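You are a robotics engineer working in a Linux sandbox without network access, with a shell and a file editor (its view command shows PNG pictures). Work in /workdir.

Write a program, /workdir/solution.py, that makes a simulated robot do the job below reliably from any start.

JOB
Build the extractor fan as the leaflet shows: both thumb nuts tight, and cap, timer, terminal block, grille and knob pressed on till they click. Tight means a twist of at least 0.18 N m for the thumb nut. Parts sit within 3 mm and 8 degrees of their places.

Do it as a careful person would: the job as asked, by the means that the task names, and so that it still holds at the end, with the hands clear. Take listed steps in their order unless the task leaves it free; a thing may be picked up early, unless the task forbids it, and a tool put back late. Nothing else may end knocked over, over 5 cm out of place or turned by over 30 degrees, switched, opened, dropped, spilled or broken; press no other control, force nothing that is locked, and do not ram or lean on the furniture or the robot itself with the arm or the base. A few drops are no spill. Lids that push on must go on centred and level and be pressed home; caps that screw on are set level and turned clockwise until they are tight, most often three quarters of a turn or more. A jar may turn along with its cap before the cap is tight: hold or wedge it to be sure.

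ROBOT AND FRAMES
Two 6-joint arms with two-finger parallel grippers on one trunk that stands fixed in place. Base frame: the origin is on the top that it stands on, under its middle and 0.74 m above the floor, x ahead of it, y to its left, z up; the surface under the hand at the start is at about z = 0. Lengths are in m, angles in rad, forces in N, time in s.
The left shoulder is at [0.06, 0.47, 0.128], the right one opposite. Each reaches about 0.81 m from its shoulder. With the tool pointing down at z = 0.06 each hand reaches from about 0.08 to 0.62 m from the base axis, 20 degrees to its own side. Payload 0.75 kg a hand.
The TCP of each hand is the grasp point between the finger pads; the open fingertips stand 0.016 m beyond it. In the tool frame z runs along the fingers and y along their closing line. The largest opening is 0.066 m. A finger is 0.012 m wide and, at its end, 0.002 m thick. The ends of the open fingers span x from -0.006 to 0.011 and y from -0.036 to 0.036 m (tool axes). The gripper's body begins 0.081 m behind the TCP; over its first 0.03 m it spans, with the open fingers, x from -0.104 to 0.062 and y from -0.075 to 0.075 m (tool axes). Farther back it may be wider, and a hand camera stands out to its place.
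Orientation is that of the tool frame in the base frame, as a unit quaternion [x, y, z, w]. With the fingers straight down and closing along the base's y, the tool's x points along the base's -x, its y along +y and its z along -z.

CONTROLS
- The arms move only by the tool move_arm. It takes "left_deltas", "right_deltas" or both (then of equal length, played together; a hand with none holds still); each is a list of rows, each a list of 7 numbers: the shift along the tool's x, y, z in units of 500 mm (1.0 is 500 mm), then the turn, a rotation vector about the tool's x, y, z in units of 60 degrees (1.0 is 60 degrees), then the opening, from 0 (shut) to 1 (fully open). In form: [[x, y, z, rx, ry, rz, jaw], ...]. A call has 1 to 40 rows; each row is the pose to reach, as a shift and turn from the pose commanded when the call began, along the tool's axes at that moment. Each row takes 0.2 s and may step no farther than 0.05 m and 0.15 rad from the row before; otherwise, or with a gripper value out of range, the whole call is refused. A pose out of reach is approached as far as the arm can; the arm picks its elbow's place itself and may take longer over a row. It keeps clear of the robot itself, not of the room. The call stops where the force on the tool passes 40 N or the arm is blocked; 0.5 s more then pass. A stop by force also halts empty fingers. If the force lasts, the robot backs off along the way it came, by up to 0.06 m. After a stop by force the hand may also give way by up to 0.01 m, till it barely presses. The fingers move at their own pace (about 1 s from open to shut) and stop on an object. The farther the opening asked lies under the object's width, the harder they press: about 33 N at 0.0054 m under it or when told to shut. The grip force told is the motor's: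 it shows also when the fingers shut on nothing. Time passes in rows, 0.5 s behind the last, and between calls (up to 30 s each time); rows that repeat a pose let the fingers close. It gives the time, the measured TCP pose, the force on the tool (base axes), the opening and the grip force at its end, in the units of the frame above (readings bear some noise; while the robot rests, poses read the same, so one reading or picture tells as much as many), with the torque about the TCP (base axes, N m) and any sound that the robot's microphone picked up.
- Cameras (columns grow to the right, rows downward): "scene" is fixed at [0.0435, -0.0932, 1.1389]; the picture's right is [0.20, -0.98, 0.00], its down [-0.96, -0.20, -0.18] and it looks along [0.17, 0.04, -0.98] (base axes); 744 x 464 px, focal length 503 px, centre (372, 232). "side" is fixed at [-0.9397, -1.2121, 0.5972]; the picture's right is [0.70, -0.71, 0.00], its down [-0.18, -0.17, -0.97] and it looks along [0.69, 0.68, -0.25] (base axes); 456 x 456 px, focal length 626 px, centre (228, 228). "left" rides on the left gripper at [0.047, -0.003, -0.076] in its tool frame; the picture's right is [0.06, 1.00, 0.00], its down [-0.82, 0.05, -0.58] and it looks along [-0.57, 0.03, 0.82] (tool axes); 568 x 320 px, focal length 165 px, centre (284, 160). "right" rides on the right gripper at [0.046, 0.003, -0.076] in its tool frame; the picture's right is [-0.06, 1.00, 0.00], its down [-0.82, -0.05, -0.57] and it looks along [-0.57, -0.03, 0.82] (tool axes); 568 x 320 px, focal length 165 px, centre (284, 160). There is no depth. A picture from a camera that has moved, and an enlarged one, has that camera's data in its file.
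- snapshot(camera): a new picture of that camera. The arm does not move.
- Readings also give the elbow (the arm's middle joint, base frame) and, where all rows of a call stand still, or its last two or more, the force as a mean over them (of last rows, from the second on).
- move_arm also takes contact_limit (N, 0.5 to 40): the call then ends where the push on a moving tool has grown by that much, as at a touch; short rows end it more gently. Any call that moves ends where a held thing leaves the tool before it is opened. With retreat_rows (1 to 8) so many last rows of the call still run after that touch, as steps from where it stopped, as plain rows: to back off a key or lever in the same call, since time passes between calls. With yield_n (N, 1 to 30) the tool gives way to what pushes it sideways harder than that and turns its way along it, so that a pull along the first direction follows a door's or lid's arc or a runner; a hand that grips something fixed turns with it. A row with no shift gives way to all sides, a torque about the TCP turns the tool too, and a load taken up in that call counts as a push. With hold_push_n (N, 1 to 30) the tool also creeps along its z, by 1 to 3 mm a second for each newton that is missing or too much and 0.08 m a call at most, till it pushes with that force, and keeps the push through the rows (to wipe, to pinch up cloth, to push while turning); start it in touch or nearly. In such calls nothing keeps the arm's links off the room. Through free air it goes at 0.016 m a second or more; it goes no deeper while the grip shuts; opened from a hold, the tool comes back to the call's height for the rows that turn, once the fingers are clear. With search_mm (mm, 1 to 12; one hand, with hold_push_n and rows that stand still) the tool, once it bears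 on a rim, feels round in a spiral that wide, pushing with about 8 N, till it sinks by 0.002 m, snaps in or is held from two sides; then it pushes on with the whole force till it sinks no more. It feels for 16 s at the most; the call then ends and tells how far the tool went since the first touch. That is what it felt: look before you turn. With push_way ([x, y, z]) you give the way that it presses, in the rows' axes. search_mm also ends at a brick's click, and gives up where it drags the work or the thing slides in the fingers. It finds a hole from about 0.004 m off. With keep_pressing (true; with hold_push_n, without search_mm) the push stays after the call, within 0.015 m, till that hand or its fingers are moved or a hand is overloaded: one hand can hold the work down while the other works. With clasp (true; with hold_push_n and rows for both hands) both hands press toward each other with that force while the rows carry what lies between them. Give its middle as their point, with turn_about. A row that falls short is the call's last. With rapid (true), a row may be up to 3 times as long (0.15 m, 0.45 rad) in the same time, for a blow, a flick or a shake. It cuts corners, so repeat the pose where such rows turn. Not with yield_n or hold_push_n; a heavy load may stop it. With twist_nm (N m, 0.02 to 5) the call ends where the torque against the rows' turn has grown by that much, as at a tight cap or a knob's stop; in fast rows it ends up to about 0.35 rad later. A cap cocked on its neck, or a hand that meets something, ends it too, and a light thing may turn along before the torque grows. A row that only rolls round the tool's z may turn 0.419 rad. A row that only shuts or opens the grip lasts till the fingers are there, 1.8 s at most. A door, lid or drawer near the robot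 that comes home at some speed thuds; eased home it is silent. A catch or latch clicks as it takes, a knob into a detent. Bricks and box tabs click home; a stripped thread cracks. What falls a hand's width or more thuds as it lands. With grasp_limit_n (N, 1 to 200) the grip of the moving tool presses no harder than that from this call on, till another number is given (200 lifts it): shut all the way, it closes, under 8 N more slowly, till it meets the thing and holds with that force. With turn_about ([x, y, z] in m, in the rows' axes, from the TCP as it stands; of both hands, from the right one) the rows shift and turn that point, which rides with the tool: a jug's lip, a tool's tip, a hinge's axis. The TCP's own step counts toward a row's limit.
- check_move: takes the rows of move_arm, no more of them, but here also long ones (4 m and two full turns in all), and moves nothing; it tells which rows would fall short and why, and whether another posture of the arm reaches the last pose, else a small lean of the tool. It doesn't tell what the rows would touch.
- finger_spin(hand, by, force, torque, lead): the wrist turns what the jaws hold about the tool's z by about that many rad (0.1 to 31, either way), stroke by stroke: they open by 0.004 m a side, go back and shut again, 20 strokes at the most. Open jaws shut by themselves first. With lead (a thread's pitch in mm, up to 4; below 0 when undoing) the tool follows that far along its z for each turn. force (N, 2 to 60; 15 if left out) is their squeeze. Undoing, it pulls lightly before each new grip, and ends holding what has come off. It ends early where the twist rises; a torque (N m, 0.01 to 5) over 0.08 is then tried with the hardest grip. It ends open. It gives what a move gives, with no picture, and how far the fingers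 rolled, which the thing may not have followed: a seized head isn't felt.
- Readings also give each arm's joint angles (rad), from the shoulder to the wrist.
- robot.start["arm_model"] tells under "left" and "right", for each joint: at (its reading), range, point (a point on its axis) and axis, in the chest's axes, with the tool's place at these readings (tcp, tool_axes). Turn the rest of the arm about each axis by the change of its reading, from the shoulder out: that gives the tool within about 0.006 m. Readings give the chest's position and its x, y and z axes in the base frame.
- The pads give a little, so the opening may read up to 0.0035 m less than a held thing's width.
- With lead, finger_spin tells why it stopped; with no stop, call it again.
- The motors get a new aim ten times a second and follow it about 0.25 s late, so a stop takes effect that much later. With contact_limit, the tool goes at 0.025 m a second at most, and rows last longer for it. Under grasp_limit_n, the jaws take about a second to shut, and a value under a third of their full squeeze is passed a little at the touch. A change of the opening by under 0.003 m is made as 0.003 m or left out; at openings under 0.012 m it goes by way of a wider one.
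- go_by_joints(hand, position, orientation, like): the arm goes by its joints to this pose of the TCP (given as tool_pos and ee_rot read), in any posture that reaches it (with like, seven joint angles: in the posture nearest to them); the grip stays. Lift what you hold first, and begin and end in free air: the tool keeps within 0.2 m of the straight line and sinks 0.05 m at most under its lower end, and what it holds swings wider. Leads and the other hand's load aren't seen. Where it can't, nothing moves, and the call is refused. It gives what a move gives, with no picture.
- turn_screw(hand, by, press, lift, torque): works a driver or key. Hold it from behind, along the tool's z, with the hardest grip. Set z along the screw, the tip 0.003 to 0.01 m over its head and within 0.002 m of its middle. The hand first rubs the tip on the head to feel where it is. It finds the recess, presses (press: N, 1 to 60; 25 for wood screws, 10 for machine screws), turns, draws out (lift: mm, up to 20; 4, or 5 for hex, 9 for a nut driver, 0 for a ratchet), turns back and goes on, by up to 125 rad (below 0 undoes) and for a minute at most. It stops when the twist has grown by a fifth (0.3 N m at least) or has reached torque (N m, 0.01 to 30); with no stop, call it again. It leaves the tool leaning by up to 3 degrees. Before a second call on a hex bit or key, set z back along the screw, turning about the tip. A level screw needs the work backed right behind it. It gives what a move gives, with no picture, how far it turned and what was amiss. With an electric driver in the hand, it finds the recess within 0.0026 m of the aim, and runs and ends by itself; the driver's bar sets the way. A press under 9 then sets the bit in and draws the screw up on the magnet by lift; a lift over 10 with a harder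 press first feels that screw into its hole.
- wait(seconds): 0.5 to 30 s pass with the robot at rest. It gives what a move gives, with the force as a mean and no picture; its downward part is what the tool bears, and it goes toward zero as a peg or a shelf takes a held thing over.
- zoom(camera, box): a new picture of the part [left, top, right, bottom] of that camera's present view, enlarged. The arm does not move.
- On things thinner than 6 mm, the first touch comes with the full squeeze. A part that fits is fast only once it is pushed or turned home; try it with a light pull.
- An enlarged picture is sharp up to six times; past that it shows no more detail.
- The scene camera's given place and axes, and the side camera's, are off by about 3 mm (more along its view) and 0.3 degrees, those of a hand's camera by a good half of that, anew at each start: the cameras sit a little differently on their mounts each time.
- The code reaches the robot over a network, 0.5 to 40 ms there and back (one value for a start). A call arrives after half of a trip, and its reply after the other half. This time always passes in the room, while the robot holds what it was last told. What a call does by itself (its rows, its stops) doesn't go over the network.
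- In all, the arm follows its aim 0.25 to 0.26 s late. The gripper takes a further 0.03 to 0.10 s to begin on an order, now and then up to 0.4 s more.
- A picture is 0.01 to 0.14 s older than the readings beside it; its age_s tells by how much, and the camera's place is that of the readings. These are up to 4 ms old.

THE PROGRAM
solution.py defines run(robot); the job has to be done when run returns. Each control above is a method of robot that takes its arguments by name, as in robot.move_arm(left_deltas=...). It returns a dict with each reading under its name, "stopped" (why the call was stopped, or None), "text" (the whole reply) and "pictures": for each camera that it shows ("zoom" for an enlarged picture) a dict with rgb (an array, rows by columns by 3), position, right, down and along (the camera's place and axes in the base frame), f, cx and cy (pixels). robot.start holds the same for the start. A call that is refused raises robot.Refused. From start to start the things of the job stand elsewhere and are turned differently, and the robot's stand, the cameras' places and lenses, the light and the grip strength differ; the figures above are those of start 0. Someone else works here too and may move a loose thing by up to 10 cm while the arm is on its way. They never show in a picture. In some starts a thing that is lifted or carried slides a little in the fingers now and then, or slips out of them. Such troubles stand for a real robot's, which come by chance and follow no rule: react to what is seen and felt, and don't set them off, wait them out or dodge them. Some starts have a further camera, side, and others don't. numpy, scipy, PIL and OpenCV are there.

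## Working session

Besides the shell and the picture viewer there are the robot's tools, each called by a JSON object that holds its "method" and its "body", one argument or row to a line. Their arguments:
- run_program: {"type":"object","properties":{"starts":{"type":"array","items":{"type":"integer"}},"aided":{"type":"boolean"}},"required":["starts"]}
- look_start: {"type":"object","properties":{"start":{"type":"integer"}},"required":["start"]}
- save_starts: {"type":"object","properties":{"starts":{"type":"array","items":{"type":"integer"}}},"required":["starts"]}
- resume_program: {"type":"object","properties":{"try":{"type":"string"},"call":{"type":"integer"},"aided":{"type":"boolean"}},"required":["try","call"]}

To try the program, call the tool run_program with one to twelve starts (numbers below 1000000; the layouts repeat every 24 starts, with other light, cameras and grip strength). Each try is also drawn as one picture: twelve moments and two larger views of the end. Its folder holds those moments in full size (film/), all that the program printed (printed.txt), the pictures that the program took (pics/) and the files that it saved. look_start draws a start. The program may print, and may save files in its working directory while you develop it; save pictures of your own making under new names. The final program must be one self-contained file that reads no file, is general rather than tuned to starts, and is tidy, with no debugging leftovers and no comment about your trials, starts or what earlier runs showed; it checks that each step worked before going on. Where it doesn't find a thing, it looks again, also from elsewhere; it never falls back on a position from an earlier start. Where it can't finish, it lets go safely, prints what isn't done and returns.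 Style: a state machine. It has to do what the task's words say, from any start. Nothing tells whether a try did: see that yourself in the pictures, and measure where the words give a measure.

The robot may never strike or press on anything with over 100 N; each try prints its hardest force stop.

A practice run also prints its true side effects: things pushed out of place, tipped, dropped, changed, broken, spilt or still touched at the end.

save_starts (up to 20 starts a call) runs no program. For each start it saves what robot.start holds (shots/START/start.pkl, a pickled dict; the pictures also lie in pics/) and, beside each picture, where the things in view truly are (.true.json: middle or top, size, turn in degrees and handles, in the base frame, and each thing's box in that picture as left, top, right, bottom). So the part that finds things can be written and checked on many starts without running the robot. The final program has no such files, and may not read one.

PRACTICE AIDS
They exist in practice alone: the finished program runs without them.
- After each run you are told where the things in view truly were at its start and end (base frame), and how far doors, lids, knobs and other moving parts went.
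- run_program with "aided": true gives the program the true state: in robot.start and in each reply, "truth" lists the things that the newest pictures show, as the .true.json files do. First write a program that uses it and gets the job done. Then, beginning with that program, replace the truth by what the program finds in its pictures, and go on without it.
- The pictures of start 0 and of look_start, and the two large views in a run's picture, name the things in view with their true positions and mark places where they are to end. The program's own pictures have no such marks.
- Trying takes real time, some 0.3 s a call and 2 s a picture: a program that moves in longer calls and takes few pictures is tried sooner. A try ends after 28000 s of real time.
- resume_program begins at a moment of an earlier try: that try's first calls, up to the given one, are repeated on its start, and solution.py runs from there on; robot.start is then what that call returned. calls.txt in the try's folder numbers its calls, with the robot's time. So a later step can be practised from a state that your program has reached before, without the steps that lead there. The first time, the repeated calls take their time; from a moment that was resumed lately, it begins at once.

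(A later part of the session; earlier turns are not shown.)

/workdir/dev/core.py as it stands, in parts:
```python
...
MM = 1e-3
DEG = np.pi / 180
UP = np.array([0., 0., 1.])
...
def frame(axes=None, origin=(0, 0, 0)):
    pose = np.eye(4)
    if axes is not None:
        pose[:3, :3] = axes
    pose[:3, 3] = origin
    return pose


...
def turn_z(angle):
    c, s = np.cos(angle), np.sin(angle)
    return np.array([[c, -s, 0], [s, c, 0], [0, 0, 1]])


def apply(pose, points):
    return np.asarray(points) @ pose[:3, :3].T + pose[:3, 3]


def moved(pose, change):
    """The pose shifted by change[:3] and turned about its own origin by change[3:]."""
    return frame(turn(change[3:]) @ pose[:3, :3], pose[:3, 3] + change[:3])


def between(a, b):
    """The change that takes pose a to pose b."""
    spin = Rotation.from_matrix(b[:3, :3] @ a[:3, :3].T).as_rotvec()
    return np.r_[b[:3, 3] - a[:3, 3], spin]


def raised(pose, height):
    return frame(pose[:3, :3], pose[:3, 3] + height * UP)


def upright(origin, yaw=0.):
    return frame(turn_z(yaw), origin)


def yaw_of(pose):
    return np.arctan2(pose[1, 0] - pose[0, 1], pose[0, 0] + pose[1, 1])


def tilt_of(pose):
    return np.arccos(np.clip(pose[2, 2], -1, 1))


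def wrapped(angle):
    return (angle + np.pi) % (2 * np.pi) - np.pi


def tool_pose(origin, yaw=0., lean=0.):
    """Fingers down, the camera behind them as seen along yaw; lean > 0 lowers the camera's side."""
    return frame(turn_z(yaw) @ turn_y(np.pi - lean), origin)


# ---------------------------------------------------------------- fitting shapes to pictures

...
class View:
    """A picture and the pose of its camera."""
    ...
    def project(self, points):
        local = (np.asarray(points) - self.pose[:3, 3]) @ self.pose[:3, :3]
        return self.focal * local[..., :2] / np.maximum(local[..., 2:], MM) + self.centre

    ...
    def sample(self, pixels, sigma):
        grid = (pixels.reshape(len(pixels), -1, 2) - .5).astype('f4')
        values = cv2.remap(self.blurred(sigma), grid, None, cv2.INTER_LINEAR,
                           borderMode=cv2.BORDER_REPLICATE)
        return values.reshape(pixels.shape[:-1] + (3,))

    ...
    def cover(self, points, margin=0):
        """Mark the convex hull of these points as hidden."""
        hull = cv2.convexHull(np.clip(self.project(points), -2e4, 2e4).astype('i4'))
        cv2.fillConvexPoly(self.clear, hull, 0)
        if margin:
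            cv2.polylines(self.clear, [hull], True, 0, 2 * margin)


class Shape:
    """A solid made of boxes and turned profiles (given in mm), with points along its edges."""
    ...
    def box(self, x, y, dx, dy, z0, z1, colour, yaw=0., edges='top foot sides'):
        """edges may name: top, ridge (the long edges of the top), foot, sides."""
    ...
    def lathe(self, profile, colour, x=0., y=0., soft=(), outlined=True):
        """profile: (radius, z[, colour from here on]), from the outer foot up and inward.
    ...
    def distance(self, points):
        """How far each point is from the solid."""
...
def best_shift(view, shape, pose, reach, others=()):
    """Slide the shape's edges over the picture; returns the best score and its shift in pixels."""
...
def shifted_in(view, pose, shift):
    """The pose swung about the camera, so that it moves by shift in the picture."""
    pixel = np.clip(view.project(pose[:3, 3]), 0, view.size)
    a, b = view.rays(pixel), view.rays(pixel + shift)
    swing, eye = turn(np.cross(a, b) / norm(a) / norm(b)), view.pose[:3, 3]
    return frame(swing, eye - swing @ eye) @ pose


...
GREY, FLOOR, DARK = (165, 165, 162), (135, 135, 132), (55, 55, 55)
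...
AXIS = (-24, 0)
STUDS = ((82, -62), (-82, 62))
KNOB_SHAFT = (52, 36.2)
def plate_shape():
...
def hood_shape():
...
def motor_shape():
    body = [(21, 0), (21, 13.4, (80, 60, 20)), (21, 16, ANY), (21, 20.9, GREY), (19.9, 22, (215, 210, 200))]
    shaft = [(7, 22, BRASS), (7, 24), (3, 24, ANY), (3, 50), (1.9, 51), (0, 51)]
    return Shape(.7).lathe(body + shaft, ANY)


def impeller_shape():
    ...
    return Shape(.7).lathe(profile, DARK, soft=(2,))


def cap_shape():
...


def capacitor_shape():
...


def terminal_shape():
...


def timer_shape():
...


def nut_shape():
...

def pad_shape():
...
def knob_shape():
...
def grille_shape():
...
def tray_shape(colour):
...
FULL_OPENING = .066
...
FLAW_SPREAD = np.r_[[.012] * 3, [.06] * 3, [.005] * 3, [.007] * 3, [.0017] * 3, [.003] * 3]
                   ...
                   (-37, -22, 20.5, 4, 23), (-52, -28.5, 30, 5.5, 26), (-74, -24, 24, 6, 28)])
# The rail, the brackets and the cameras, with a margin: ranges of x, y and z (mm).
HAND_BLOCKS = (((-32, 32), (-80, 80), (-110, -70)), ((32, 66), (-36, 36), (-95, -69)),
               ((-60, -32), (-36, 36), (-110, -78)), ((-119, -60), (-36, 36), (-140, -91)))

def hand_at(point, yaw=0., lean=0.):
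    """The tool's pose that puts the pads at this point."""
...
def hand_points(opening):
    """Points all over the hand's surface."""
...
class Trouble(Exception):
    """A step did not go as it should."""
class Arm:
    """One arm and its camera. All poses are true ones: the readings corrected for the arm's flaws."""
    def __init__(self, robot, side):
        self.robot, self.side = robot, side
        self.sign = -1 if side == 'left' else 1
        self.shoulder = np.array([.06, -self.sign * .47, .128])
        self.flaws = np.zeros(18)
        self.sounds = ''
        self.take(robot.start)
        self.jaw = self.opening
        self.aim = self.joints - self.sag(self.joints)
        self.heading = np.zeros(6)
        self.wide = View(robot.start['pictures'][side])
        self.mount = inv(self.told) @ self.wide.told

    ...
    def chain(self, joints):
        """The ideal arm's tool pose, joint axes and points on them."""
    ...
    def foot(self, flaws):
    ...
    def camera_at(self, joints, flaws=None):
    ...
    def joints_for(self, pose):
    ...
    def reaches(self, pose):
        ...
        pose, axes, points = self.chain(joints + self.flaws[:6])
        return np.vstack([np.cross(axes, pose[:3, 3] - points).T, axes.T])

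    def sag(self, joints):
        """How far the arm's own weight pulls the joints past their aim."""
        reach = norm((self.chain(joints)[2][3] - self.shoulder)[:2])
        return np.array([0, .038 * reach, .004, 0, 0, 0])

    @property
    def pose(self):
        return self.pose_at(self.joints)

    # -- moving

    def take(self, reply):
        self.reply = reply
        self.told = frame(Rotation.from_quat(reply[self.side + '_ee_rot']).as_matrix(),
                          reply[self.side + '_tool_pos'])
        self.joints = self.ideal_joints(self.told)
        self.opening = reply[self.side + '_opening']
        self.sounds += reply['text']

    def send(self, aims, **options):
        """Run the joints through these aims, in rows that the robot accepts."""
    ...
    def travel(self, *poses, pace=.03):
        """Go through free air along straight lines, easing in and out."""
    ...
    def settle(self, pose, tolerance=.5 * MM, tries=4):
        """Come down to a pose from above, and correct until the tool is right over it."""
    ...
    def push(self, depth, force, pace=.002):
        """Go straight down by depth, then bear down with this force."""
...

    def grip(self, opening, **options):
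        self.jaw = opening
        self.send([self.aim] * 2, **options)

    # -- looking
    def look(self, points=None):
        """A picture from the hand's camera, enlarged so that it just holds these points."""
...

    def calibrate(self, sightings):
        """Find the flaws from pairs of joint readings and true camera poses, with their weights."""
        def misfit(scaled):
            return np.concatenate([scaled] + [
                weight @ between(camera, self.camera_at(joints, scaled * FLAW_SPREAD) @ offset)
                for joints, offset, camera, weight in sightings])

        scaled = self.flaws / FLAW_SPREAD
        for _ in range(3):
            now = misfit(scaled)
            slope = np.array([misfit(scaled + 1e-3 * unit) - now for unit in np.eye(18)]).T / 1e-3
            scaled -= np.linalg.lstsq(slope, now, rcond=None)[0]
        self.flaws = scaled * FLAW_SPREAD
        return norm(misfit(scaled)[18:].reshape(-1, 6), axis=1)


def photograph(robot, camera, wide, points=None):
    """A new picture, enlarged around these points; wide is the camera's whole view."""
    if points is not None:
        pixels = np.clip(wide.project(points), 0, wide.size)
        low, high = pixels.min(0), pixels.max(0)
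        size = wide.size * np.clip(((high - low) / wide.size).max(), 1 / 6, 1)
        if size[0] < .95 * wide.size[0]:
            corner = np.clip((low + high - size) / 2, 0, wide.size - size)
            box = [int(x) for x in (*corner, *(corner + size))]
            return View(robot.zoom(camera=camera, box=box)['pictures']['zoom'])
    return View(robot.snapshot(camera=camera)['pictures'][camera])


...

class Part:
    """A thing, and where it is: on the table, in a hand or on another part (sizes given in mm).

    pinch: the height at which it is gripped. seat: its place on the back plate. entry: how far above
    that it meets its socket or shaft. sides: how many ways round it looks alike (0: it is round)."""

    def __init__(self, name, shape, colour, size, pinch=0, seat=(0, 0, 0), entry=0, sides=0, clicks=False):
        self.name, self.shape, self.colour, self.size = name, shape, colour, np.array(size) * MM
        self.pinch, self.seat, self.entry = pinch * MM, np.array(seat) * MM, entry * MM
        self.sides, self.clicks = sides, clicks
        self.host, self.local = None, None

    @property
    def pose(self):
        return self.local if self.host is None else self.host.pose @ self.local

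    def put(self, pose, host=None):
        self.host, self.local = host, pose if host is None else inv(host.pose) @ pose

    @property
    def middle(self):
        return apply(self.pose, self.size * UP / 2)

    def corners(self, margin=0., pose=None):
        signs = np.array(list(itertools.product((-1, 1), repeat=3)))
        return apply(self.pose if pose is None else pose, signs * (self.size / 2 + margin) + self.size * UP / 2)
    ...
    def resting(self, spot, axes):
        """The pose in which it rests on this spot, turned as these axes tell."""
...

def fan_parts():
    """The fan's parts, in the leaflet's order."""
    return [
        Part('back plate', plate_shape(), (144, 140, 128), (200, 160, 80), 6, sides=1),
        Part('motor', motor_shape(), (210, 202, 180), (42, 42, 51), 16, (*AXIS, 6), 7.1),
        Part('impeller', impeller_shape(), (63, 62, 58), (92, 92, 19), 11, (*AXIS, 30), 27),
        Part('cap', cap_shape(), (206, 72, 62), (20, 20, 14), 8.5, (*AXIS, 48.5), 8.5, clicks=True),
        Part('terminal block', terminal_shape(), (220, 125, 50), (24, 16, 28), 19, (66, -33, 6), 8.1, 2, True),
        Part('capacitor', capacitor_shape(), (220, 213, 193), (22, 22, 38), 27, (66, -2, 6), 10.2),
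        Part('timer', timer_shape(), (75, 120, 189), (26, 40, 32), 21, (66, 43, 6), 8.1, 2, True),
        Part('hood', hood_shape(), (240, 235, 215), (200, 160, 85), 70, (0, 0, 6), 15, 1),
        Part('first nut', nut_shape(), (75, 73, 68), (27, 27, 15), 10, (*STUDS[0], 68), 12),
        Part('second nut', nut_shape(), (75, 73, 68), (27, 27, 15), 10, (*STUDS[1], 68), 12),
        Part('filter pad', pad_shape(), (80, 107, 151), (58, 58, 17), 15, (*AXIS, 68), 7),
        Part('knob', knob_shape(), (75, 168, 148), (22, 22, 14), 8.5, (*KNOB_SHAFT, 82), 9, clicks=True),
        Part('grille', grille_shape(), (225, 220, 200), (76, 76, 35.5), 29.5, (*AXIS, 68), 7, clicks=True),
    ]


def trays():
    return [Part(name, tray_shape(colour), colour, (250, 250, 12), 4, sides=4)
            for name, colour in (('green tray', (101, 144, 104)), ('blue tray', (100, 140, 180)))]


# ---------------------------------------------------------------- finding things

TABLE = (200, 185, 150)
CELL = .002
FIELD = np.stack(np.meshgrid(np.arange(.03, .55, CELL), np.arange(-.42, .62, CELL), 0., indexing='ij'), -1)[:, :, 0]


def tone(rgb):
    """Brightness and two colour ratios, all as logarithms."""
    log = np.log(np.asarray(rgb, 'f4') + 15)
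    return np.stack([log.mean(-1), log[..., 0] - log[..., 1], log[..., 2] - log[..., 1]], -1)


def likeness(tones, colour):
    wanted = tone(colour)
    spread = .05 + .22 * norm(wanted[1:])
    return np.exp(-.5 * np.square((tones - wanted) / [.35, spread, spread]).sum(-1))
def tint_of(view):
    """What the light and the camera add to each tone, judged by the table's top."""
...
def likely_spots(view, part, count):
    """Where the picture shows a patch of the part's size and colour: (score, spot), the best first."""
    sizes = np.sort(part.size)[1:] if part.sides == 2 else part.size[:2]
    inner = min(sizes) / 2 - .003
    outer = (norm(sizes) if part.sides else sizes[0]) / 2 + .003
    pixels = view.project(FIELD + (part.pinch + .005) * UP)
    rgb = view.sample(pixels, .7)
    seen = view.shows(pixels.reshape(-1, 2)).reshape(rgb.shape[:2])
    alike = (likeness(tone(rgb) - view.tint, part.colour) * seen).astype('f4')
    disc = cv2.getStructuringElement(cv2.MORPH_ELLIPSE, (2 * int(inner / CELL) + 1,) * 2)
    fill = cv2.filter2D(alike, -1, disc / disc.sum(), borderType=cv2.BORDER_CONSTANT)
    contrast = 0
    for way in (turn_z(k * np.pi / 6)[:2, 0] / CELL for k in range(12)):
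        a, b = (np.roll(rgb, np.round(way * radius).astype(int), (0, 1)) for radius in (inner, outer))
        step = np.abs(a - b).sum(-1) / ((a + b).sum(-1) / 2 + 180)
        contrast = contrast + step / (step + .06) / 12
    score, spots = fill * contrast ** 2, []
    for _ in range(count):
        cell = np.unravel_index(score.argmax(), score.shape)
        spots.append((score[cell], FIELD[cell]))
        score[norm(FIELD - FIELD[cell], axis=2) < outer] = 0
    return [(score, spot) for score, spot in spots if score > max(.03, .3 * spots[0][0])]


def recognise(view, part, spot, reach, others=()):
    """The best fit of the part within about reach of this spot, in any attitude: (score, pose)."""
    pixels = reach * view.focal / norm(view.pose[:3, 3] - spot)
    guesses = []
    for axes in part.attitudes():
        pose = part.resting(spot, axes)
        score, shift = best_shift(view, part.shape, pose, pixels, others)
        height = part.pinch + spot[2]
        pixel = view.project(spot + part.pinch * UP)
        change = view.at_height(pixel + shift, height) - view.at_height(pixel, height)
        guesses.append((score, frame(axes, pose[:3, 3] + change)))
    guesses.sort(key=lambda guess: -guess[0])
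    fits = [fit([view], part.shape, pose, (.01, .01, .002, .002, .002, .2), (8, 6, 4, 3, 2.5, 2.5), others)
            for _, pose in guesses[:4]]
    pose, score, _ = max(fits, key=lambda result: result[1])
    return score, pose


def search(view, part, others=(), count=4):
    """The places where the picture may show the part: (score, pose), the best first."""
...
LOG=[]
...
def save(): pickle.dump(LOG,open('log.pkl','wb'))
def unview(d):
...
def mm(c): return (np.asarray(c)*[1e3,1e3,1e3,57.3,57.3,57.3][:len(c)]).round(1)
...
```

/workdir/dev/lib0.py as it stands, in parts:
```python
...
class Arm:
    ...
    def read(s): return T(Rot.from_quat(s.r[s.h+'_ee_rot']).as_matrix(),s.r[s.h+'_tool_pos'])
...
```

```bash
cd /workdir; python - <<'E'
p='src/e_parts.py'; s=open(p).read()
a=s.index("class Part:"); b=s.index("    @property\n    def pose")
s=s[:a]+'''class Part:
    """A thing, and where it is: on the table, in a hand or on another part (sizes are given in mm).

    pinch, width: the point at which it is gripped, and how wide it is there.
    on, seat: the part that takes it, and its place on that part.
    entry: how far above its seat it meets its socket or shaft.
    sides: in how many turns about its height it looks alike (0: it is round)."""

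    def __init__(self, name, shape, colour, size, pinch, width=None, on=None, seat=(0, 0, 0), entry=0, sides=0,
                 clicks=False, squeeze=200):
        self.name, self.shape, self.colour, self.size = name, shape, colour, np.array(size) * MM
        self.pinch, self.width = np.array(pinch) * MM, (width or size[0]) * MM
        self.on, self.seat, self.entry = on, np.array(seat) * MM, entry * MM
        self.sides, self.clicks, self.squeeze = sides, clicks, squeeze
        self.host, self.local = None, None
        self.ruled_out = []

'''+s[b:]
a=s.index("def fan_parts"); b=s.index("# ---------------------------------------------------------------- finding things")
s=s[:a]+'''def fan_parts():
    """The fan's parts, in the leaflet's order."""
    plate = Part('back plate', plate_shape(), (144, 140, 128), (200, 160, 80), (28.3, -1, 26), 3, sides=1)
    motor = Part('motor', motor_shape(), (210, 202, 180), (42, 42, 51), (0, 0, 16),
                 on=plate, seat=(*AXIS, 6), entry=7.1)
    impeller = Part('impeller', impeller_shape(), (63, 62, 58), (92, 92, 19), (0, 0, 11), 26,
                    on=motor, seat=(0, 0, 24), entry=27)
    cap = Part('cap', cap_shape(), (206, 72, 62), (20, 20, 14), (0, 0, 8.5),
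               on=motor, seat=(0, 0, 42.5), entry=8.5, clicks=True)
    terminal = Part('terminal block', terminal_shape(), (220, 125, 50), (24, 16, 28), (0, 0, 19),
                    on=plate, seat=(66, -33, 6), entry=8.1, sides=2, clicks=True)
    capacitor = Part('capacitor', capacitor_shape(), (220, 213, 193), (22, 22, 38), (0, 0, 26),
                     on=plate, seat=(66, -2, 6), entry=10.2)
    timer = Part('timer', timer_shape(), (75, 120, 189), (26, 40, 32), (0, 0, 21),
                 on=plate, seat=(66, 43, 6), entry=8.1, sides=2, clicks=True)
    hood = Part('hood', hood_shape(), (240, 235, 215), (200, 160, 85), (52, 0, 72.5), 35.5,
                on=plate, seat=(0, 0, 6), entry=15, sides=1)
    nuts = [Part('thumb nut', nut_shape(), (75, 73, 68), (27, 27, 15), (0, 0, 10),
                 on=plate, seat=(*stud, 68), entry=12) for stud in STUDS]
    pad = Part('filter pad', pad_shape(), (80, 107, 151), (58, 58, 17), (0, 0, 15.5),
               on=hood, seat=(*AXIS, 62), entry=7, squeeze=6)
    knob = Part('knob', knob_shape(), (75, 168, 148), (22, 22, 14), (0, 0, 8.5),
                on=hood, seat=(*KNOB_SHAFT, 76), entry=9, clicks=True)
    grille = Part('grille', grille_shape(), (225, 220, 200), (76, 76, 35.5), (0, 0, 29.5), 29,
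                  on=hood, seat=(*AXIS, 62), entry=7, clicks=True)
    return [plate, motor, impeller, cap, terminal, capacitor, timer, hood, *nuts, pad, knob, grille]


def trays():
    return [Part(name, tray_shape(colour), colour, (250, 250, 12), (0, 0, 4), sides=4)
            for name, colour in (('green tray', (101, 144, 104)), ('blue tray', (100, 140, 180)))]


def surroundings():
    """The robot's own feet and mast, and the far end of the table, where the leaflet leans."""
    shape = Shape().lathe([(48, 0), (48, 40), (32, 40), (32, 600), (0, 600)], DARK, outlined=False)
    for y in (-470, 470):
        shape.lathe([(105, 0), (105, 30), (75, 30), (75, 180), (0, 180)], DARK, 60, y, outlined=False)
    for step in range(6):
        shape.box(720 + 30 * step, 0, 400, 1200, 0, 45 * (step + 1), DARK, edges='')
    part = Part('surroundings', shape, DARK, (2000, 2000, 600), (0, 0, 0))
    part.put(np.eye(4))
    return part


'''+s[b:]
s=s.replace("(part.pinch + .005) * UP","(part.pinch[2] + .005) * UP")
s=s.replace("""        height = part.pinch + spot[2]
        pixel = view.project(spot + part.pinch * UP)
""","""        height = spot[2] + part.size[2] / 2
        pixel = view.project([*spot[:2], height])
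""")
open(p,'w').write(s)

p='src/d_arm.py'; s=open(p).read()
s=s.replace("""((-119, -60), (-36, 36), (-140, -91)))""","""((-119, -60), (-36, 36), (-140, -91)),
               ((-36, 36), (-40, 40), (-230, -124)))""")
s=s.replace("# The rail, the brackets and the cameras,","# The rail, the cameras, their bracket and the wrist,")
a=s.index("    def calibrate"); b=s.index("def photograph")
s=s[:a]+'''    def calibrate(self, sightings, landmark, doubt):
        """Find the arm's flaws, and the landmark's pose, from sightings of it.

        A sighting: joint readings, the landmark's pose before the camera, and a weight matrix."""
        spread = np.r_[FLAW_SPREAD, doubt]

        def misfit(scaled):
            flaws, pose = (scaled * spread)[:18], moved(landmark, (scaled * spread)[18:])
            return np.concatenate([scaled] + [weight @ between(pose, self.camera_at(joints, flaws) @ seen)
                                              for joints, seen, weight in sightings])

        scaled = np.r_[self.flaws / FLAW_SPREAD, np.zeros(6)]
        for _ in range(3):
            now = misfit(scaled)
            slope = np.array([misfit(scaled + 1e-3 * unit) - now for unit in np.eye(24)]).T / 1e-3
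            scaled -= np.linalg.lstsq(slope, now, rcond=None)[0]
        self.flaws = (scaled * spread)[:18]
        return moved(landmark, (scaled * spread)[18:]), norm(misfit(scaled)[24:].reshape(-1, 6), axis=1)


'''+s[b:]
s=s.replace('''    def grip(self, opening, **options):
        self.jaw = opening
        self.send([self.aim] * 2, **options)
''','''    def relax(self):
        """Stop bearing on whatever the tool touches."""
        self.heading = np.zeros(6)
        self.send([self.joints - self.sag(self.joints)] * 2)

    def grip(self, opening, squeeze=200):
        self.jaw = opening
        self.send([self.aim] * 2, grasp_limit_n=squeeze)

    def lose_aim(self):
        """The robot has changed the arm's aim by itself: guess it until it can be set anew."""
        self.aim, self.heading, self.astray = self.joints - self.sag(self.joints), np.zeros(6), True

    def regain_aim(self):
        """In free air, set the aim to a known pose."""
        pose = self.chain(self.aim)[0]
        self.take(self.robot.go_by_joints(hand=self.side, position=pose[:3, 3].tolist(),
                                          orientation=Rotation.from_matrix(pose[:3, :3]).as_quat().tolist(),
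                                          like=list(self.reply[self.side + '_joint angles'])))
        self.astray = False
''')
s=s.replace("""                self.aim = self.joints - self.sag(self.joints)
                raise Trouble""","""                self.lose_aim()
                raise Trouble""")
s=s.replace("""        self.heading = np.zeros(6)
        self.wide""","""        self.heading, self.astray = np.zeros(6), False
        self.wide""")
s=s.replace("""        self.sounds += reply['text']""","""        self.sounds += ' '.join(line for line in reply['text'].splitlines() if line.startswith('heard'))""")
open(p,'w').write(s)
E
cat > src/f_bench.py <<'E'
# ---------------------------------------------------------------- the bench: seeing and planning

CRUISE = .15                # the tool's height on its way across the table
ELBOW_ROOM = .008           # nearer than this, a thing counts as in the way
ON_TABLE = (.005, .005, .002, .003, .003, .05)      # doubts about a pose: shifts and turns
IN_HAND = (.003, .003, .002, .006, .006, .03)
ASKEW = (.004, .004, .004, .05, .05, .05)
# Where the hand looks at the back plate from, to calibrate itself: yaw, lean, height, distance.
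CALIBRATION_VIEWS = ((0, 10, .2, .06), (55, 0, .17, .02), (130, 0, .16, .02), (55, 25, .16, .1),
                     (0, -20, .15, -.04), (-55, 20, .16, .09), (-130, 0, .16, .02), (-15, 30, .15, .12))
SPOTS = np.array(list(itertools.product(np.arange(.1, .47, .02), np.arange(-.3, .53, .02), [0.])))


def bearing(vector):
    return np.arctan2(vector[1], vector[0])


def stands(part):
    return tilt_of(part.pose) < 30 * DEG


class Bench:
    """The arms and the things before them."""

    def __init__(self, robot):
        self.robot = robot
        self.arms = self.left, self.right = Arm(robot, 'left'), Arm(robot, 'right')
        self.parts, self.trays, self.fixed = fan_parts(), trays(), surroundings()
        self.plate, self.hood, self.nuts = self.parts[0], self.parts[7], self.parts[8:10]
        self.scene, self.scene_fix = View(robot.start['pictures']['scene']), np.eye(4)

    def things(self, *skip):
        return [p for p in self.parts + self.trays if p.local is not None and p not in skip]

    def neighbours(self, part):
        """The shapes and poses of the parts that may hide some of this one."""
        return [(p.shape, p.pose) for p in self.things(part, *self.trays)
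                if norm(p.middle - part.middle) < (norm(p.size) + norm(part.size)) / 2 + .03]

    def floor_under(self, point):
        on_tray = any(np.abs(apply(inv(tray.pose), point)[:2]).max() < .125
                      for tray in self.trays if tray.local is not None)
        return np.array([*point[:2], .004 * on_tray])

    # -- seeing

    def scene_view(self):
        view = photograph(self.robot, 'scene', self.scene, FIELD[[0, 0, -1, -1], [0, -1, 0, -1]])
        view.pose = self.scene_fix @ view.told
        return view

    def take_stock(self, view):
        """Check that each loose thing is still at its place, and look for those that are not."""
        view.tint = tint_of(view)
        loose = [self.hood, *self.trays] + sorted(set(self.parts) - {self.hood}, key=lambda p: -p.size[:2].prod())
        missing = []
        for part in [p for p in loose if p.host is None]:
            if part.local is None or not self.still_there(view, part):
                missing.append(part)
                part.local = None
        for part in self.things(*self.trays):
            view.cover(apply(part.pose, part.shape.points))
        for part in missing:
            self.find(view, part)
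            if part.local is not None and part not in self.trays:
                view.cover(apply(part.pose, part.shape.points))

    def still_there(self, view, part):
        if part in self.trays:
            return True
        shown = self.hood if part is self.plate and self.hood.host is part else part
        pose, score, _ = fit([view], shown.shape, shown.pose, ON_TABLE, (4, 3, 2.5), self.neighbours(shown))
        return score > .3 and norm(between(shown.pose, pose)[:2]) < .006

    def find(self, view, part):
        for score, pose in search(view, part):
            if score > .14 and all(norm((pose[:3, 3] - spot)[:2]) > .015 for spot in part.ruled_out):
                part.put(pose)
                part.put(part.resting(self.floor_under(part.middle) * (part not in self.trays or [1, 1, 0]),
                                      pose[:3, :3]))
                return

    def measure(self, arm, part, doubt, view=None):
        """Refine a part's pose with a hand's camera; what it is mounted on follows."""
        view = view or arm.look(part.corners(.008))
        others, pose = self.neighbours(part), part.pose
        best = fit([view], part.shape, pose, doubt, others=others)
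        if best[1] < .45:
            reach = .012 * view.focal / norm(view.pose[:3, 3] - part.middle)
            pose = shifted_in(view, pose, best_shift(view, part.shape, pose, reach, others)[1])
            second = fit([view], part.shape, pose, ASKEW, others=others)
            best = second if second[1] > best[1] + .05 else best
        if best[1] < .3:
            raise Trouble(f'the {part.name} is not where it was')
        part.put(best[0], part.host)

    def measure_fan(self, arm):
        """Refine the pose of the back plate and all that is on it."""
        shown = self.hood if self.hood.host is self.plate else self.plate
        local = inv(self.plate.pose) @ shown.pose
        self.measure(arm, shown, ON_TABLE)
        pose = shown.pose
        self.plate.put(pose @ inv(local))
        shown.put(pose, shown.host)

    def calibrate(self, arm, doubt):
        """Look at the back plate from all round, to learn where the hand truly is."""
        plate, rough, sightings = self.plate, self.plate.pose, []
        ahead = bearing(rough[:3, 3] - arm.shoulder)
        for yaw, lean, height, back in CALIBRATION_VIEWS:
            yaw = ahead + yaw * DEG
            point = rough[:3, 3] + height * UP - back * turn_z(yaw)[:, 0]
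            poses = [tool_pose(point - pull * turn_z(ahead)[:, 0], yaw, lean * DEG) for pull in np.arange(0, .2, .02)]
            arm.travel(next((pose for pose in poses if arm.reaches(raised(pose, .02))), poses[-1]))
            view, pose = arm.look(plate.corners(.01)), plate.pose
            if len(sightings) < 3:
                guesses = [moved(pose, np.array([0, 0, rise, 0, 0, spin]))
                           for rise in (-.012, 0, .012) for spin in np.arange(-2, 3) * .05]
                _, shift, pose = max(((*best_shift(view, plate.shape, guess, 30 if sightings else 50), guess)
                                      for guess in guesses), key=lambda result: result[0])
                pose = shifted_in(view, pose, shift)
            pose, score, covariance = fit([view], plate.shape, pose, [.02] * 3 + [.1] * 3, (8, 6, 4, 2.5, 2.5))
            if score > .35:
                weight = inv(np.linalg.cholesky(covariance + np.diag(np.repeat([.0003, .0025], 3) ** 2)))
                sightings.append((view.joints, inv(view.pose) @ pose, weight))
                pose, misfits = arm.calibrate(sightings, rough, doubt)
                plate.put(pose)
        if len(sightings) < 5 or misfits.max() > 6:
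            raise Trouble(f'the {arm.side} hand could not calibrate itself on the back plate')

    def correct_scene(self):
        """Set the scene camera right by the back plate, whose true pose is known now."""
        view, plate = self.scene_view(), self.plate
        pose = shifted_in(view, plate.pose, best_shift(view, plate.shape, plate.pose, 16)[1])
        pose, score, _ = fit([view], plate.shape, pose, (.02, .02, .015, .001, .001, .02), (6, 4, 3, 2.5, 2.5))
        if score > .25:
            self.scene_fix = plate.pose @ inv(pose) @ self.scene_fix
        for part in self.things(plate):
            part.local = None

    def top_is_marked(self, arm, part):
        """Whether the block's face at its top bears the screws or dots of its true top."""
        view = arm.look(part.corners(.008))
        self.measure(arm, part, ON_TABLE, view)
        long_side = np.eye(3)[part.size[:2].argmax()]
        line = np.linspace(-.4, .4, 40)[:, None] * part.size * long_side + part.size * UP
        beside = .36 * part.size * np.cross(UP, long_side)
        middle, *sides = (tone(view.sample(view.project(apply(part.pose, line + k * beside)), 1.))
                          for k in (0, -1, 1))
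        return (norm((middle - np.median(np.vstack(sides), 0))[:, 1:], axis=1) > .3).mean() > .15

    # -- planning

    def crowding(self, points, *skip):
        """How close these points come to things; infinite where they touch."""
        distances = np.array([np.minimum(points[:, 2], ELBOW_ROOM)] + [
            part.distances(points, ELBOW_ROOM) for part in [self.fixed, *self.things(*skip)]])
        return np.square(1 - distances / ELBOW_ROOM).sum() if distances.min() > .0007 else np.inf

    def cost(self, arm, pose, opening, *skip, cruise=CRUISE):
        """How awkward a pose of the hand is; infinite where it can't be had."""
        if not (arm.reaches(pose) and arm.reaches(cruising(pose, cruise + .01))):
            return np.inf
        joints = arm.joints_for(pose)
        crowding = self.crowding(apply(pose, hand_points(round(opening, 3))), *skip)
        return crowding + .3 * joints[5] ** 2 + .3 * joints[3] ** 2 + 1.5 * (1 + pose[2, 2])

    def viewpoint(self, arm, point, distance, yaws=np.arange(0, 360, 30) * DEG, leans=(0, 25, 45)):
        """The cost and the pose of the easiest view of a point."""
        poses = [hand_at(point, yaw, lean * DEG) @ frame(None, (-.015, 0, -distance))
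                 for yaw in yaws for lean in leans]
        return min(((self.cost(arm, pose, FULL_OPENING), pose) for pose in poses), key=lambda way: way[0])

    def grips(self, arm, part, leans):
        """The ways to take a part: (cost, tool pose in the part's frame, opening), the easiest first."""
        pose, ways = part.pose, []
        point = apply(pose, part.pinch)
        if not stands(part):
            point = part.middle + .002 * pose[:3, 2]
            point[2] = max(point[2], self.floor_under(point)[2] + .0115)
        if part.sides:
            flat = [k for k in range(1 if part.sides == 1 else 3) if abs(pose[2, k]) < .5]
            closings = [(bearing(pose[:3, k]) + side * np.pi / 2, part.size[k] if k else part.width)
                        for k in flat for side in (1, -1)]
        else:
            closings = [(yaw * DEG, part.width) for yaw in range(0, 360, 15)]
        for (yaw, width), lean in itertools.product(closings, leans):
            tool = hand_at(point, yaw, lean * DEG)
            for gap, penalty in ((.006, 0), (.003, 3)):
                opening = min(width + 2 * gap, FULL_OPENING)
                cost = self.cost(arm, tool, opening, cruise=cruise_for(part)) + penalty
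                if cost < np.inf:
                    ways.append((cost, inv(pose) @ tool, opening))
                    break
        return sorted(ways, key=lambda way: way[0])

    def easiest_seat(self, arm, part, grip, opening):
        """The cost and the pose, on the part that takes it, of the easiest way round to mount a part."""
        step = 360 // part.sides if part.sides else 15
        seats = [upright(part.seat, yaw * DEG) for yaw in range(0, 360, step)]
        costs = [self.cost(arm, part.on.pose @ seat @ grip, opening, part, cruise=cruise_for(part)) for seat in seats]
        return min(costs), seats[np.argmin(costs)]

    def free_spots(self, part):
        """Places on the table or a tray with room for a part, the nearest first."""
        radius = norm(np.sort(part.size)[1:]) / 2 if part.sides else part.size[0] / 2
        ring = np.array([turn_z(k * np.pi / 24)[:, 0] for k in range(48)])
        around = np.vstack([ring * r for r in np.arange(radius + .016, 0, -.008)]) + .009 * UP
        for spot in sorted(SPOTS, key=lambda spot: norm((spot - part.middle)[:2])):
            spot = self.floor_under(spot)
            level = all(self.floor_under(spot + (radius + .012) * way)[2] == spot[2] for way in ring[::6])
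            if level and self.crowding(around + spot, part) < 1:
                yield spot

    def easiest_spot(self, arm, part, grips, axes, suits):
        """Where to set a part down, turned as axes but for its yaw: (grip, opening, pose) or None."""
        best, tried = (np.inf, None), 0
        for spot in self.free_spots(part):
            for yaw in range(0, 360, 30):
                pose = part.resting(spot, turn_z(yaw * DEG) @ axes)
                for first, grip, opening in grips:
                    cost = first + self.cost(arm, pose @ grip, opening, part) + .05 * tried
                    if cost < best[0] and suits(pose):
                        best = cost, (grip, opening, pose)
            tried += best[0] < np.inf
            if tried > 25:
                break
        return best[1]


def cruise_for(part):
    return CRUISE + .03 * (part.pinch[2] > .05)


def cruising(pose, height=CRUISE):
    return raised(pose, max(height - pose[2, 3], 0))


E
cat > src/g_job.py <<'E'
# ---------------------------------------------------------------- the job

PARKED = {'left': tool_pose([.36, .52, .2]), 'right': tool_pose([.36, -.47, .2])}
STANDING_LEANS = (-40, -35, -30, 50, 55, 60)        # leans of a grip that can tip a part upright
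PROBES = ((0, 0), (0, 0), (.9, 0), (-.9, 0), (0, .9), (0, -.9), (1.2, 1.2), (-1.2, -1.2), (1.2, -1.2), (-1.2, 1.2))
PATIENCE = 6                # setbacks with one part before the job is given up


class Job(Bench):
    """The state machine: each state is a method that returns the next state."""

    def __init__(self, robot):
        super().__init__(robot)
        self.todo = list(self.parts)
        self.calibrated, self.setbacks = [], 0
        self.arm = self.left                        # the arm at work
        self.grip = self.opening = self.spot = None         # how the part is taken, and where it is set down

    @property
    def part(self):
        return self.todo[0]

    def run(self, state):
        while state:
            try:
                state = state()
            except (Trouble, self.robot.Refused) as trouble:
                print(f'{self.part.name}: {trouble}')
                self.setbacks += 1
                state = self.recover

    def fly(self, arm, pose, height=CRUISE):
        """Go up, across and down."""
        if arm.astray:
            arm.travel(cruising(arm.pose, height), pace=.015)
            arm.regain_aim()
        way = [cruising(arm.pose, height), cruising(pose, height), pose]
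        arm.travel(*[b for a, b in zip([arm.pose] + way, way) if np.abs(a - b).max() > .002] or [pose])

    def park(self, *arms):
        for arm in arms:
            if np.abs(arm.pose - PARKED[arm.side]).max() > .05:
                self.fly(arm, PARKED[arm.side])

    def take_up(self, arm, part, tool, opening):
        """Come down over a part, look once more, grip it and lift it a little."""
        grip, above = inv(part.pose) @ tool, max(.04, part.size[2] - part.pinch[2] + .01)
        arm.jaw = opening
        self.fly(arm, raised(tool, above), cruise_for(part))
        self.measure(arm, part, ON_TABLE)
        if norm((part.pose @ grip - tool)[:3, 3]) > .004:
            arm.travel(raised(part.pose @ grip, above))
        arm.settle(part.pose @ grip, MM)
        arm.grip(0, part.squeeze)
        if not -.003 < opening - arm.opening < .02 or arm.opening < .001:
            raise Trouble('the fingers did not close on it')
        part.put(part.pose, arm)
        arm.travel(raised(arm.pose, .028), pace=.01)
        self.measure(arm, part, IN_HAND)

    def let_go(self, arm, part, host=None):
        arm.relax()
        part.put(part.pose, host)
        arm.grip(min(arm.opening + .01, FULL_OPENING))
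        arm.travel(raised(arm.pose, .045), pace=.01)

    def set_down(self, arm, part, pose):
        self.fly(arm, raised(pose @ inv(part.local), .015), min(CRUISE, arm.pose[2, 3]) if part is self.plate else CRUISE)
        self.measure(arm, part, IN_HAND)
        arm.settle(raised(pose @ inv(part.local), .002), .002)
        arm.push(max(part.pose[2, 3] - pose[2, 3], 0), 1.5)
        self.let_go(arm, part)
        part.put(frame(pose[:3, :3], [*part.pose[:2, 3], pose[2, 3]]))

    # -- the states

    def survey(self):
        """With the arms out of the way, see where everything is."""
        self.park(*self.arms)
        self.take_stock(self.scene_view())
        if self.plate.local is None:
            raise Trouble('the back plate is not in sight')
        if self.left not in self.calibrated:
            return self.learn_left
        if self.part is self.plate:
            return self.place_plate
        if self.right not in self.calibrated:
            return self.learn_right
        if self.part.local is None:
            raise Trouble('it is not in sight')
        return self.inspect

    def learn_left(self):
        self.calibrate(self.left, (.015, .015, 1e-5, 1e-5, 1e-5, .02))
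        self.calibrated.append(self.left)
        self.park(self.left)
        self.correct_scene()
        return self.survey

    def learn_right(self):
        self.calibrate(self.right, [1e-5] * 6)
        self.calibrated.append(self.right)
        return self.survey

    def place_plate(self):
        """Bring the back plate to where both arms reach all of it."""
        arm, plate = self.left, self.plate
        self.arm = arm
        goal = self.building_site()
        grips = [hand_at(plate.pinch, yaw * DEG) for yaw in (86, 266)]
        grip = min(grips, key=lambda g: max(abs(arm.joints_for(pose @ g)[5]) for pose in (plate.pose, goal)))
        self.take_up(arm, plate, plate.pose @ grip, .018)
        grip, over = inv(plate.local), upright(goal[:3, 3] + .025 * UP, yaw_of(plate.pose))
        swing = (arm.joints_for(goal @ grip) - arm.joints_for(over @ grip))[5]
        swing += wrapped(yaw_of(goal) - yaw_of(over) - swing)
        arm.travel(over @ grip, pace=.02)
        arm.travel(*[over @ upright((0, 0, 0), swing * k / 4) @ grip for k in range(1, 5)])
        self.set_down(arm, plate, goal)
        self.measure_fan(arm)
        return self.done

    def building_site(self):
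        """A free place for the back plate, with the hood's box toward the robot."""
        plate = self.plate
        footprint = np.array(list(itertools.product(np.arange(-.11, .111, .01), np.arange(-.092, .093, .008), [.009])))
        wanted = np.array([.275, .095, 0])
        offsets = itertools.product(np.arange(-4, 5) * .01, np.arange(-5, 6) * .01, [0])
        for offset in sorted(offsets, key=norm):
            pose = upright(wanted + offset, np.pi)
            stud = hand_at(apply(pose, self.nuts[0].seat * [-1, -1, 1]))
            if self.left.reaches(cruising(stud, CRUISE + .01)) and self.crowding(apply(pose, footprint), plate) == 0:
                return pose
        raise Trouble('there is no room for it')

    def inspect(self):
        """Take a close look at the next part."""
        part = self.part
        views = [(*self.viewpoint(arm, part.middle, .06 + part.size[0] / 2), arm) for arm in self.arms]
        cost, pose, arm = min(views, key=lambda view: view[0] + (view[2].sign * part.middle[1] > 0) * 10)
        if cost == np.inf:
            raise Trouble('it is out of reach')
        self.arm, arm.jaw = arm, FULL_OPENING
        self.fly(arm, pose)
        view = arm.look(part.corners(.025))
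        score, pose = recognise(view, part, self.floor_under(part.middle), .012, self.neighbours(part))
        if score < .35:
            part.ruled_out.append(part.pose[:3, 3])
            part.local = None
            raise Trouble('it is not where it was seen')
        part.put(pose)
        return self.find_top if part.sides == 2 else self.plan

    def find_top(self):
        """Tell a block's top from its foot."""
        arm, part = self.arm, self.part
        flip = frame(np.diag([1, -1, -1]), part.size * UP)
        if not stands(part):
            ends = [(*self.viewpoint(arm, part.middle, .07, [bearing(-pose[:3, 2])], (20, 35)), pose)
                    for pose in (part.pose, part.pose @ flip)]
            cost, tool, pose = min(ends, key=lambda end: end[0])
            part.put(pose)
            self.fly(arm, tool)
        if not self.top_is_marked(arm, part):
            part.put(part.pose @ flip)
        return self.plan

    def plan(self):
        """Choose the arm and the grip: straight to the seat if that can be, else by way of a free spot."""
        part = self.part
        if stands(part):
            for arm, leans in ((self.left, [0]), (self.right, [] if part in self.nuts else [0, 20, -20, 30, -30])):
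                grips = self.grips(arm, part, leans)
                ways = [(cost + self.easiest_seat(arm, part, grip, opening)[0], grip, opening)
                        for cost, grip, opening in grips[:40]]
                cost, self.grip, self.opening = min(ways, key=lambda way: way[0], default=(np.inf, None, None))
                if cost < np.inf:
                    self.arm, self.spot = arm, None
                    return self.pick

        def handy(pose):
            return self.left.reaches(cruising(hand_at(pose[:3, 3], bearing(pose[:3, 3] - self.left.shoulder)), .18))

        def facing(pose):
            return handy(pose) and pose[:3, 2] @ (pose[:3, 3] - self.left.shoulder) > 0

        level = part.pose[:3, :3]
        for arm in self.arms:
            for leans, axes, suits in ((() if stands(part) else STANDING_LEANS, np.eye(3), handy),
                                       ((0, 25), np.eye(3) if stands(part) else level, handy if stands(part) else facing)):
                grips = [way for way in self.grips(arm, part, leans) if (axes @ way[1][:3, 2])[2] < -.45][:3]
                way = grips and self.easiest_spot(arm, part, grips, axes, suits)
                if way:
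                    self.arm, (self.grip, self.opening, self.spot) = arm, way
                    return self.pick
        raise Trouble('there is no way to take it')

    def pick(self):
        self.park(*[arm for arm in self.arms if arm is not self.arm])
        self.take_up(self.arm, self.part, self.part.pose @ self.grip, self.opening)
        return self.mount if self.spot is None else self.relay

    def relay(self):
        """Set the part down where it can be taken better."""
        self.set_down(self.arm, self.part, self.spot)
        return self.inspect

    def mount(self):
        """Bring the part over its seat and feel it in."""
        arm, part, eye = self.arm, self.part, self.left
        cost, seat = self.easiest_seat(arm, part, inv(part.local), arm.opening + .01)
        if cost == np.inf:
            raise Trouble('it sits badly in the fingers')
        self.fly(arm, raised(part.on.pose @ seat @ inv(part.local), part.entry + .016), cruise_for(part))
        if eye is not arm:
            eye.jaw = FULL_OPENING
            self.fly(eye, hand_at(self.plate.middle + [0, .22, .09], -np.pi / 2, 25 * DEG), .17)
        for probe in PROBES:
            self.measure_fan(eye)
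            self.measure(eye, part, IN_HAND if eye is arm else ASKEW)
            goal = part.on.pose @ seat
            tool = moved(goal, np.r_[probe, 0, 0, 0, 0] * MM) @ inv(part.local)
            arm.settle(raised(tool, part.entry + .0025))
            arm.push(max(arm.pose[2, 3] - tool[2, 3] - part.entry + .002, 0), 2)
            height = part.pose[2, 3] - goal[2, 3]
            if part in self.nuts:
                return self.tighten
            if height < part.entry - .0012:
                break
            arm.travel(raised(tool, part.entry + .016), pace=.005)
        else:
            raise Trouble('it does not go in')
        arm.sounds = ''
        arm.push(max(height, 0), 2)
        for _ in range(5):
            if part.clicks and 'snap' not in arm.sounds:
                arm.push(0, 4)
        self.let_go(arm, part, part.on)
        return self.check

    def tighten(self):
        arm, part = self.arm, self.part
        arm.relax()
        for k in range(4):
            arm.take(self.robot.finger_spin(hand=arm.side, by=6.3, force=15, torque=.25, lead=1.))
            print(arm.reply['text'][:600])
            arm.lose_aim()
            arm.look(part.corners(.02))
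        raise SystemExit

    def check(self):
        """See that the part sits where it belongs."""
        part, eye = self.part, self.left
        self.measure_fan(eye)
        self.measure(eye, part, ASKEW)
        if norm(part.local[:3, 3] - part.seat) > .0025 or tilt_of(part.local) > 5 * DEG:
            raise Trouble('it does not sit right')
        part.put(part.on.pose @ upright([*part.local[:2, 3], part.seat[2]], yaw_of(part.local)), part.on)
        return self.done

    def done(self):
        print(f'{self.todo.pop(0).name}: in place')
        self.setbacks = 0
        return self.survey if self.todo else self.finish

    def recover(self):
        if self.setbacks > 2:
            return None
        arm = self.arm
        if self.part.host is arm:
            return None
        arm.jaw = FULL_OPENING
        return self.survey

    def finish(self):
        self.park(*self.arms)


def run(robot):
    job = Job(robot)
    job.run(job.survey)
E
cat > dev/trace.py <<'E'


# ---- tracing, checkpoints
import traceback, io
RESUME=None
class Proxy:
    def __init__(self,robot,n=0): self._r=robot; self.n=n; self.start=robot.start; self.Refused=robot.Refused; self.last=robot.start
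    def __getattr__(self,k):
        f=getattr(self._r,k)
        def g(**kw):
            self.n+=1; r=f(**kw); self.last=r
            if k not in('snapshot','zoom'):
                extra=[l for l in r['text'].split('\n') if l and not l.startswith(('left','right','t:','chest'))]
                if extra: print('    !',self.n,extra)
            return r
        return g
def wrap(cls,name):
    def deco(h):
        f=getattr(cls,name); setattr(cls,name,lambda *a,**k:h(f,*a,**k))
    return deco
_fit=fit; LAST=[]
def fit(views,shape,pose,*a,**k):
    r=_fit(views,shape,pose,*a,**k); LAST.append((views[0],r[0],r[1])); return r
def pack(view):
    d={k:v for k,v in view.__dict__.items() if k!='blurs'}; d['pose']=d['pose'].copy(); d['clear']=cv2.imencode('.png',d['clear'])[1]; d['rgb']=cv2.imencode('.jpg',d['rgb'],[1,97])[1]; return d
def unpack(d):
    v=unview(dict(d)); v.rgb=cv2.imdecode(d['rgb'],1); v.clear=cv2.imdecode(d['clear'],0); return v
def world(J): return [(p.name,None if p.local is None else p.pose.copy(),'arm' if isinstance(p.host,Arm) else p.host and p.host.name) for p in J.parts+J.trays]
@wrap(Bench,'measure')
def _(f,J,arm,part,doubt,view=None):
    before=part.pose.copy(); LAST.clear()
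    try: f(J,arm,part,doubt,view)
    finally:
        print('    see',len(LOG),part.name,' '.join('%.2f'%l[2] for l in LAST),mm(between(before,part.pose)))
        LOG.append(dict(tag=part.name,view=pack(LAST[0][0]),M=part.pose.copy(),before=before,world=world(J),doubt=doubt,i=J.parts.index(part)))
_rec=recognise
def recognise(view,part,spot,reach,others=()):
    r=_rec(view,part,spot,reach,others)
    if hasattr(view,'tool'):
        print('    rec',len(LOG),part.name,'%.2f'%r[0],mm(apply(r[1],part.size*UP/2)-spot),'tilt %d'%(tilt_of(r[1])/DEG)); LOG.append(dict(tag=part.name,view=pack(view),M=r[1],world=world(JOB),rec=spot))
    return r
@wrap(Bench,'take_stock')
def _(f,J,view):
    w=world(J); d=pack(view); f(J,view); w2=world(J)
    print('    stock',len(LOG),[(n,None if b is None else mm(b[:2,3]).round().tolist()) for (n,a,_),(_,b,_) in zip(w,w2) if b is None or a is not None and np.abs(a-b).max()>1e-6]); LOG.append(dict(tag='stock',view=d,world=w2,was=w))
@wrap(Arm,'calibrate')
def _(f,A,s,*a):
    r=f(A,s,*a); LOG.append(dict(tag='cal',view=pack(LAST[-1][0]),M=LAST[-1][1],score=LAST[-1][2],sight=s[-1],side=A.side))
    if len(s)>=7: print('    cal',r[1].round(1),mm(between(a[0],r[0])))
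    return r
def rel(A):
    p=JOB.part
    if p.host is A and p.on and JOB.spot is None: return mm(np.r_[(p.pose[:3,3]-apply(p.on.pose,p.seat))])
    return ''
@wrap(Arm,'settle')
def _(f,A,pose,*a):
    n=A.robot.n; f(A,pose,*a); print('    settle',A.robot.n-n,mm(between(pose,A.pose)))
@wrap(Arm,'push')
def _(f,A,d,F):
    p=A.pose; f(A,d,F); print('    push %.1f %g'%(d/MM,F),mm(between(p,A.pose)),rel(A),A.reply[A.side+'_contact_force'])
@wrap(Arm,'grip')
def _(f,A,o,*a):
    f(A,o,*a)
    if o==0: print('    grip',A.opening,A.reply[A.side+'_finger_force'])
def snapshot(J):
    idx=lambda x:None if x is None else x.side if isinstance(x,Arm) else J.parts.index(x)
    return dict(arms=[{k:getattr(a,k) for k in('flaws','jaw','aim','heading','astray','mount','reply','told','joints','opening','sounds')}|{'reply':{k:v for k,v in a.reply.items() if k not in('pictures','truth')},'wide':pack(a.wide)|{'rgb':None}} for a in J.arms],
      parts=[(idx(p.host),p.local,p.ruled_out) for p in J.parts+J.trays],todo=[idx(p) for p in J.todo],cal=[a.side for a in J.calibrated],arm=J.arm.side,scene=pack(J.scene)|{'rgb':None},
      rest={k:v for k,v in J.__dict__.items() if isinstance(v,(int,float,bool,str,np.ndarray,type(None)))})
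def restore(J,S):
    get=lambda x:None if x is None else getattr(J,x) if isinstance(x,str) else J.parts[x]
    for a,d in zip(J.arms,S['arms']): a.__dict__.update(d); a.wide=unview(d['wide'])
    for p,(h,l,r) in zip(J.parts+J.trays,S['parts']): p.host,p.local,p.ruled_out=get(h),l,r
    J.todo=[get(i) for i in S['todo']]; J.calibrated=[get(s) for s in S['cal']]; J.arm=get(S['arm']); J.scene=unview(S['scene']); J.__dict__.update(S['rest'])
STATES=[]
def _state(name):
    @wrap(Job,name)
    def _(f,J):
        print('[%d] %s %s t=%d'%(J.robot.n,name,J.todo[0].name if J.todo else '',J.robot.last.get('t',0))); STATES.append((J.robot.n,name,pickle.dumps(snapshot(J))))
        return f(J)
for _n in 'survey learn_left learn_right place_plate inspect find_top plan pick relay mount tighten press check recover finish sweep give_up'.split():
    if hasattr(Job,_n): _state(_n)
def run(robot):
    global JOB
    try:
        if RESUME:
            n,name,S,start=pickle.loads(RESUME); px=Proxy(robot,n); px.start=start; JOB=Job(px); restore(JOB,pickle.loads(S)); JOB.run(getattr(JOB,name))
        else:
            JOB=Job(Proxy(robot)); JOB.run(JOB.survey)
    except SystemExit: pass
    except Exception: traceback.print_exc(file=sys.stdout)
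    finally:
        save(); st=dict(JOB.robot.start); st['pictures']={k:{**v,'rgb':v['rgb']*0} for k,v in st['pictures'].items()}; pickle.dump((STATES,st),open('states.pkl','wb'))
        import builtins; open('trace.txt','w').write(OUT.getvalue()); builtins.print('\n'.join(l for l in OUT.getvalue().split('\n') if not l.startswith((' ','[')) and 'in place' not in l)[-700:],'left:',[p.name for p in JOB.todo])
import sys
OUT=io.StringIO()
_print=print
def print(*a,**k): _print(*a,file=OUT)
traceback.print_exc=lambda file=None:OUT.write(traceback.format_exc()+'CRASH\n')
E
cat > mk.sh <<'E'
#!/bin/bash
# mk.sh [run call]: a traced program, optionally resuming at a state of an earlier run
cd /workdir; cat src/[a-z]_*.py dev/dbg.py > dev/core.py; cat dev/core.py dev/trace.py > solution.py
if [ -n "$1" ]; then python - "$@" <<'P'
import sys,pickle,glob,zlib,base64
d=glob.glob(f'runs/{sys.argv[1]}*')[0]; S,st=pickle.load(open(d+'/states.pkl','rb'))
c=[s for s in S if s[0]==int(sys.argv[2]) and (len(sys.argv)<4 or s[1]==sys.argv[3])][0]
open('solution.py','a').write('import zlib,base64\nRESUME=zlib.decompress(base64.b64decode(%r))\n'%base64.b64encode(zlib.compress(pickle.dumps((*c,st)))))
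print(d,c[:2])
P
fi
[ -f dev/extra.py ] && cat dev/extra.py >> solution.py
python -c "import solution"
E
./mk.sh
```

```text
(no output)
```

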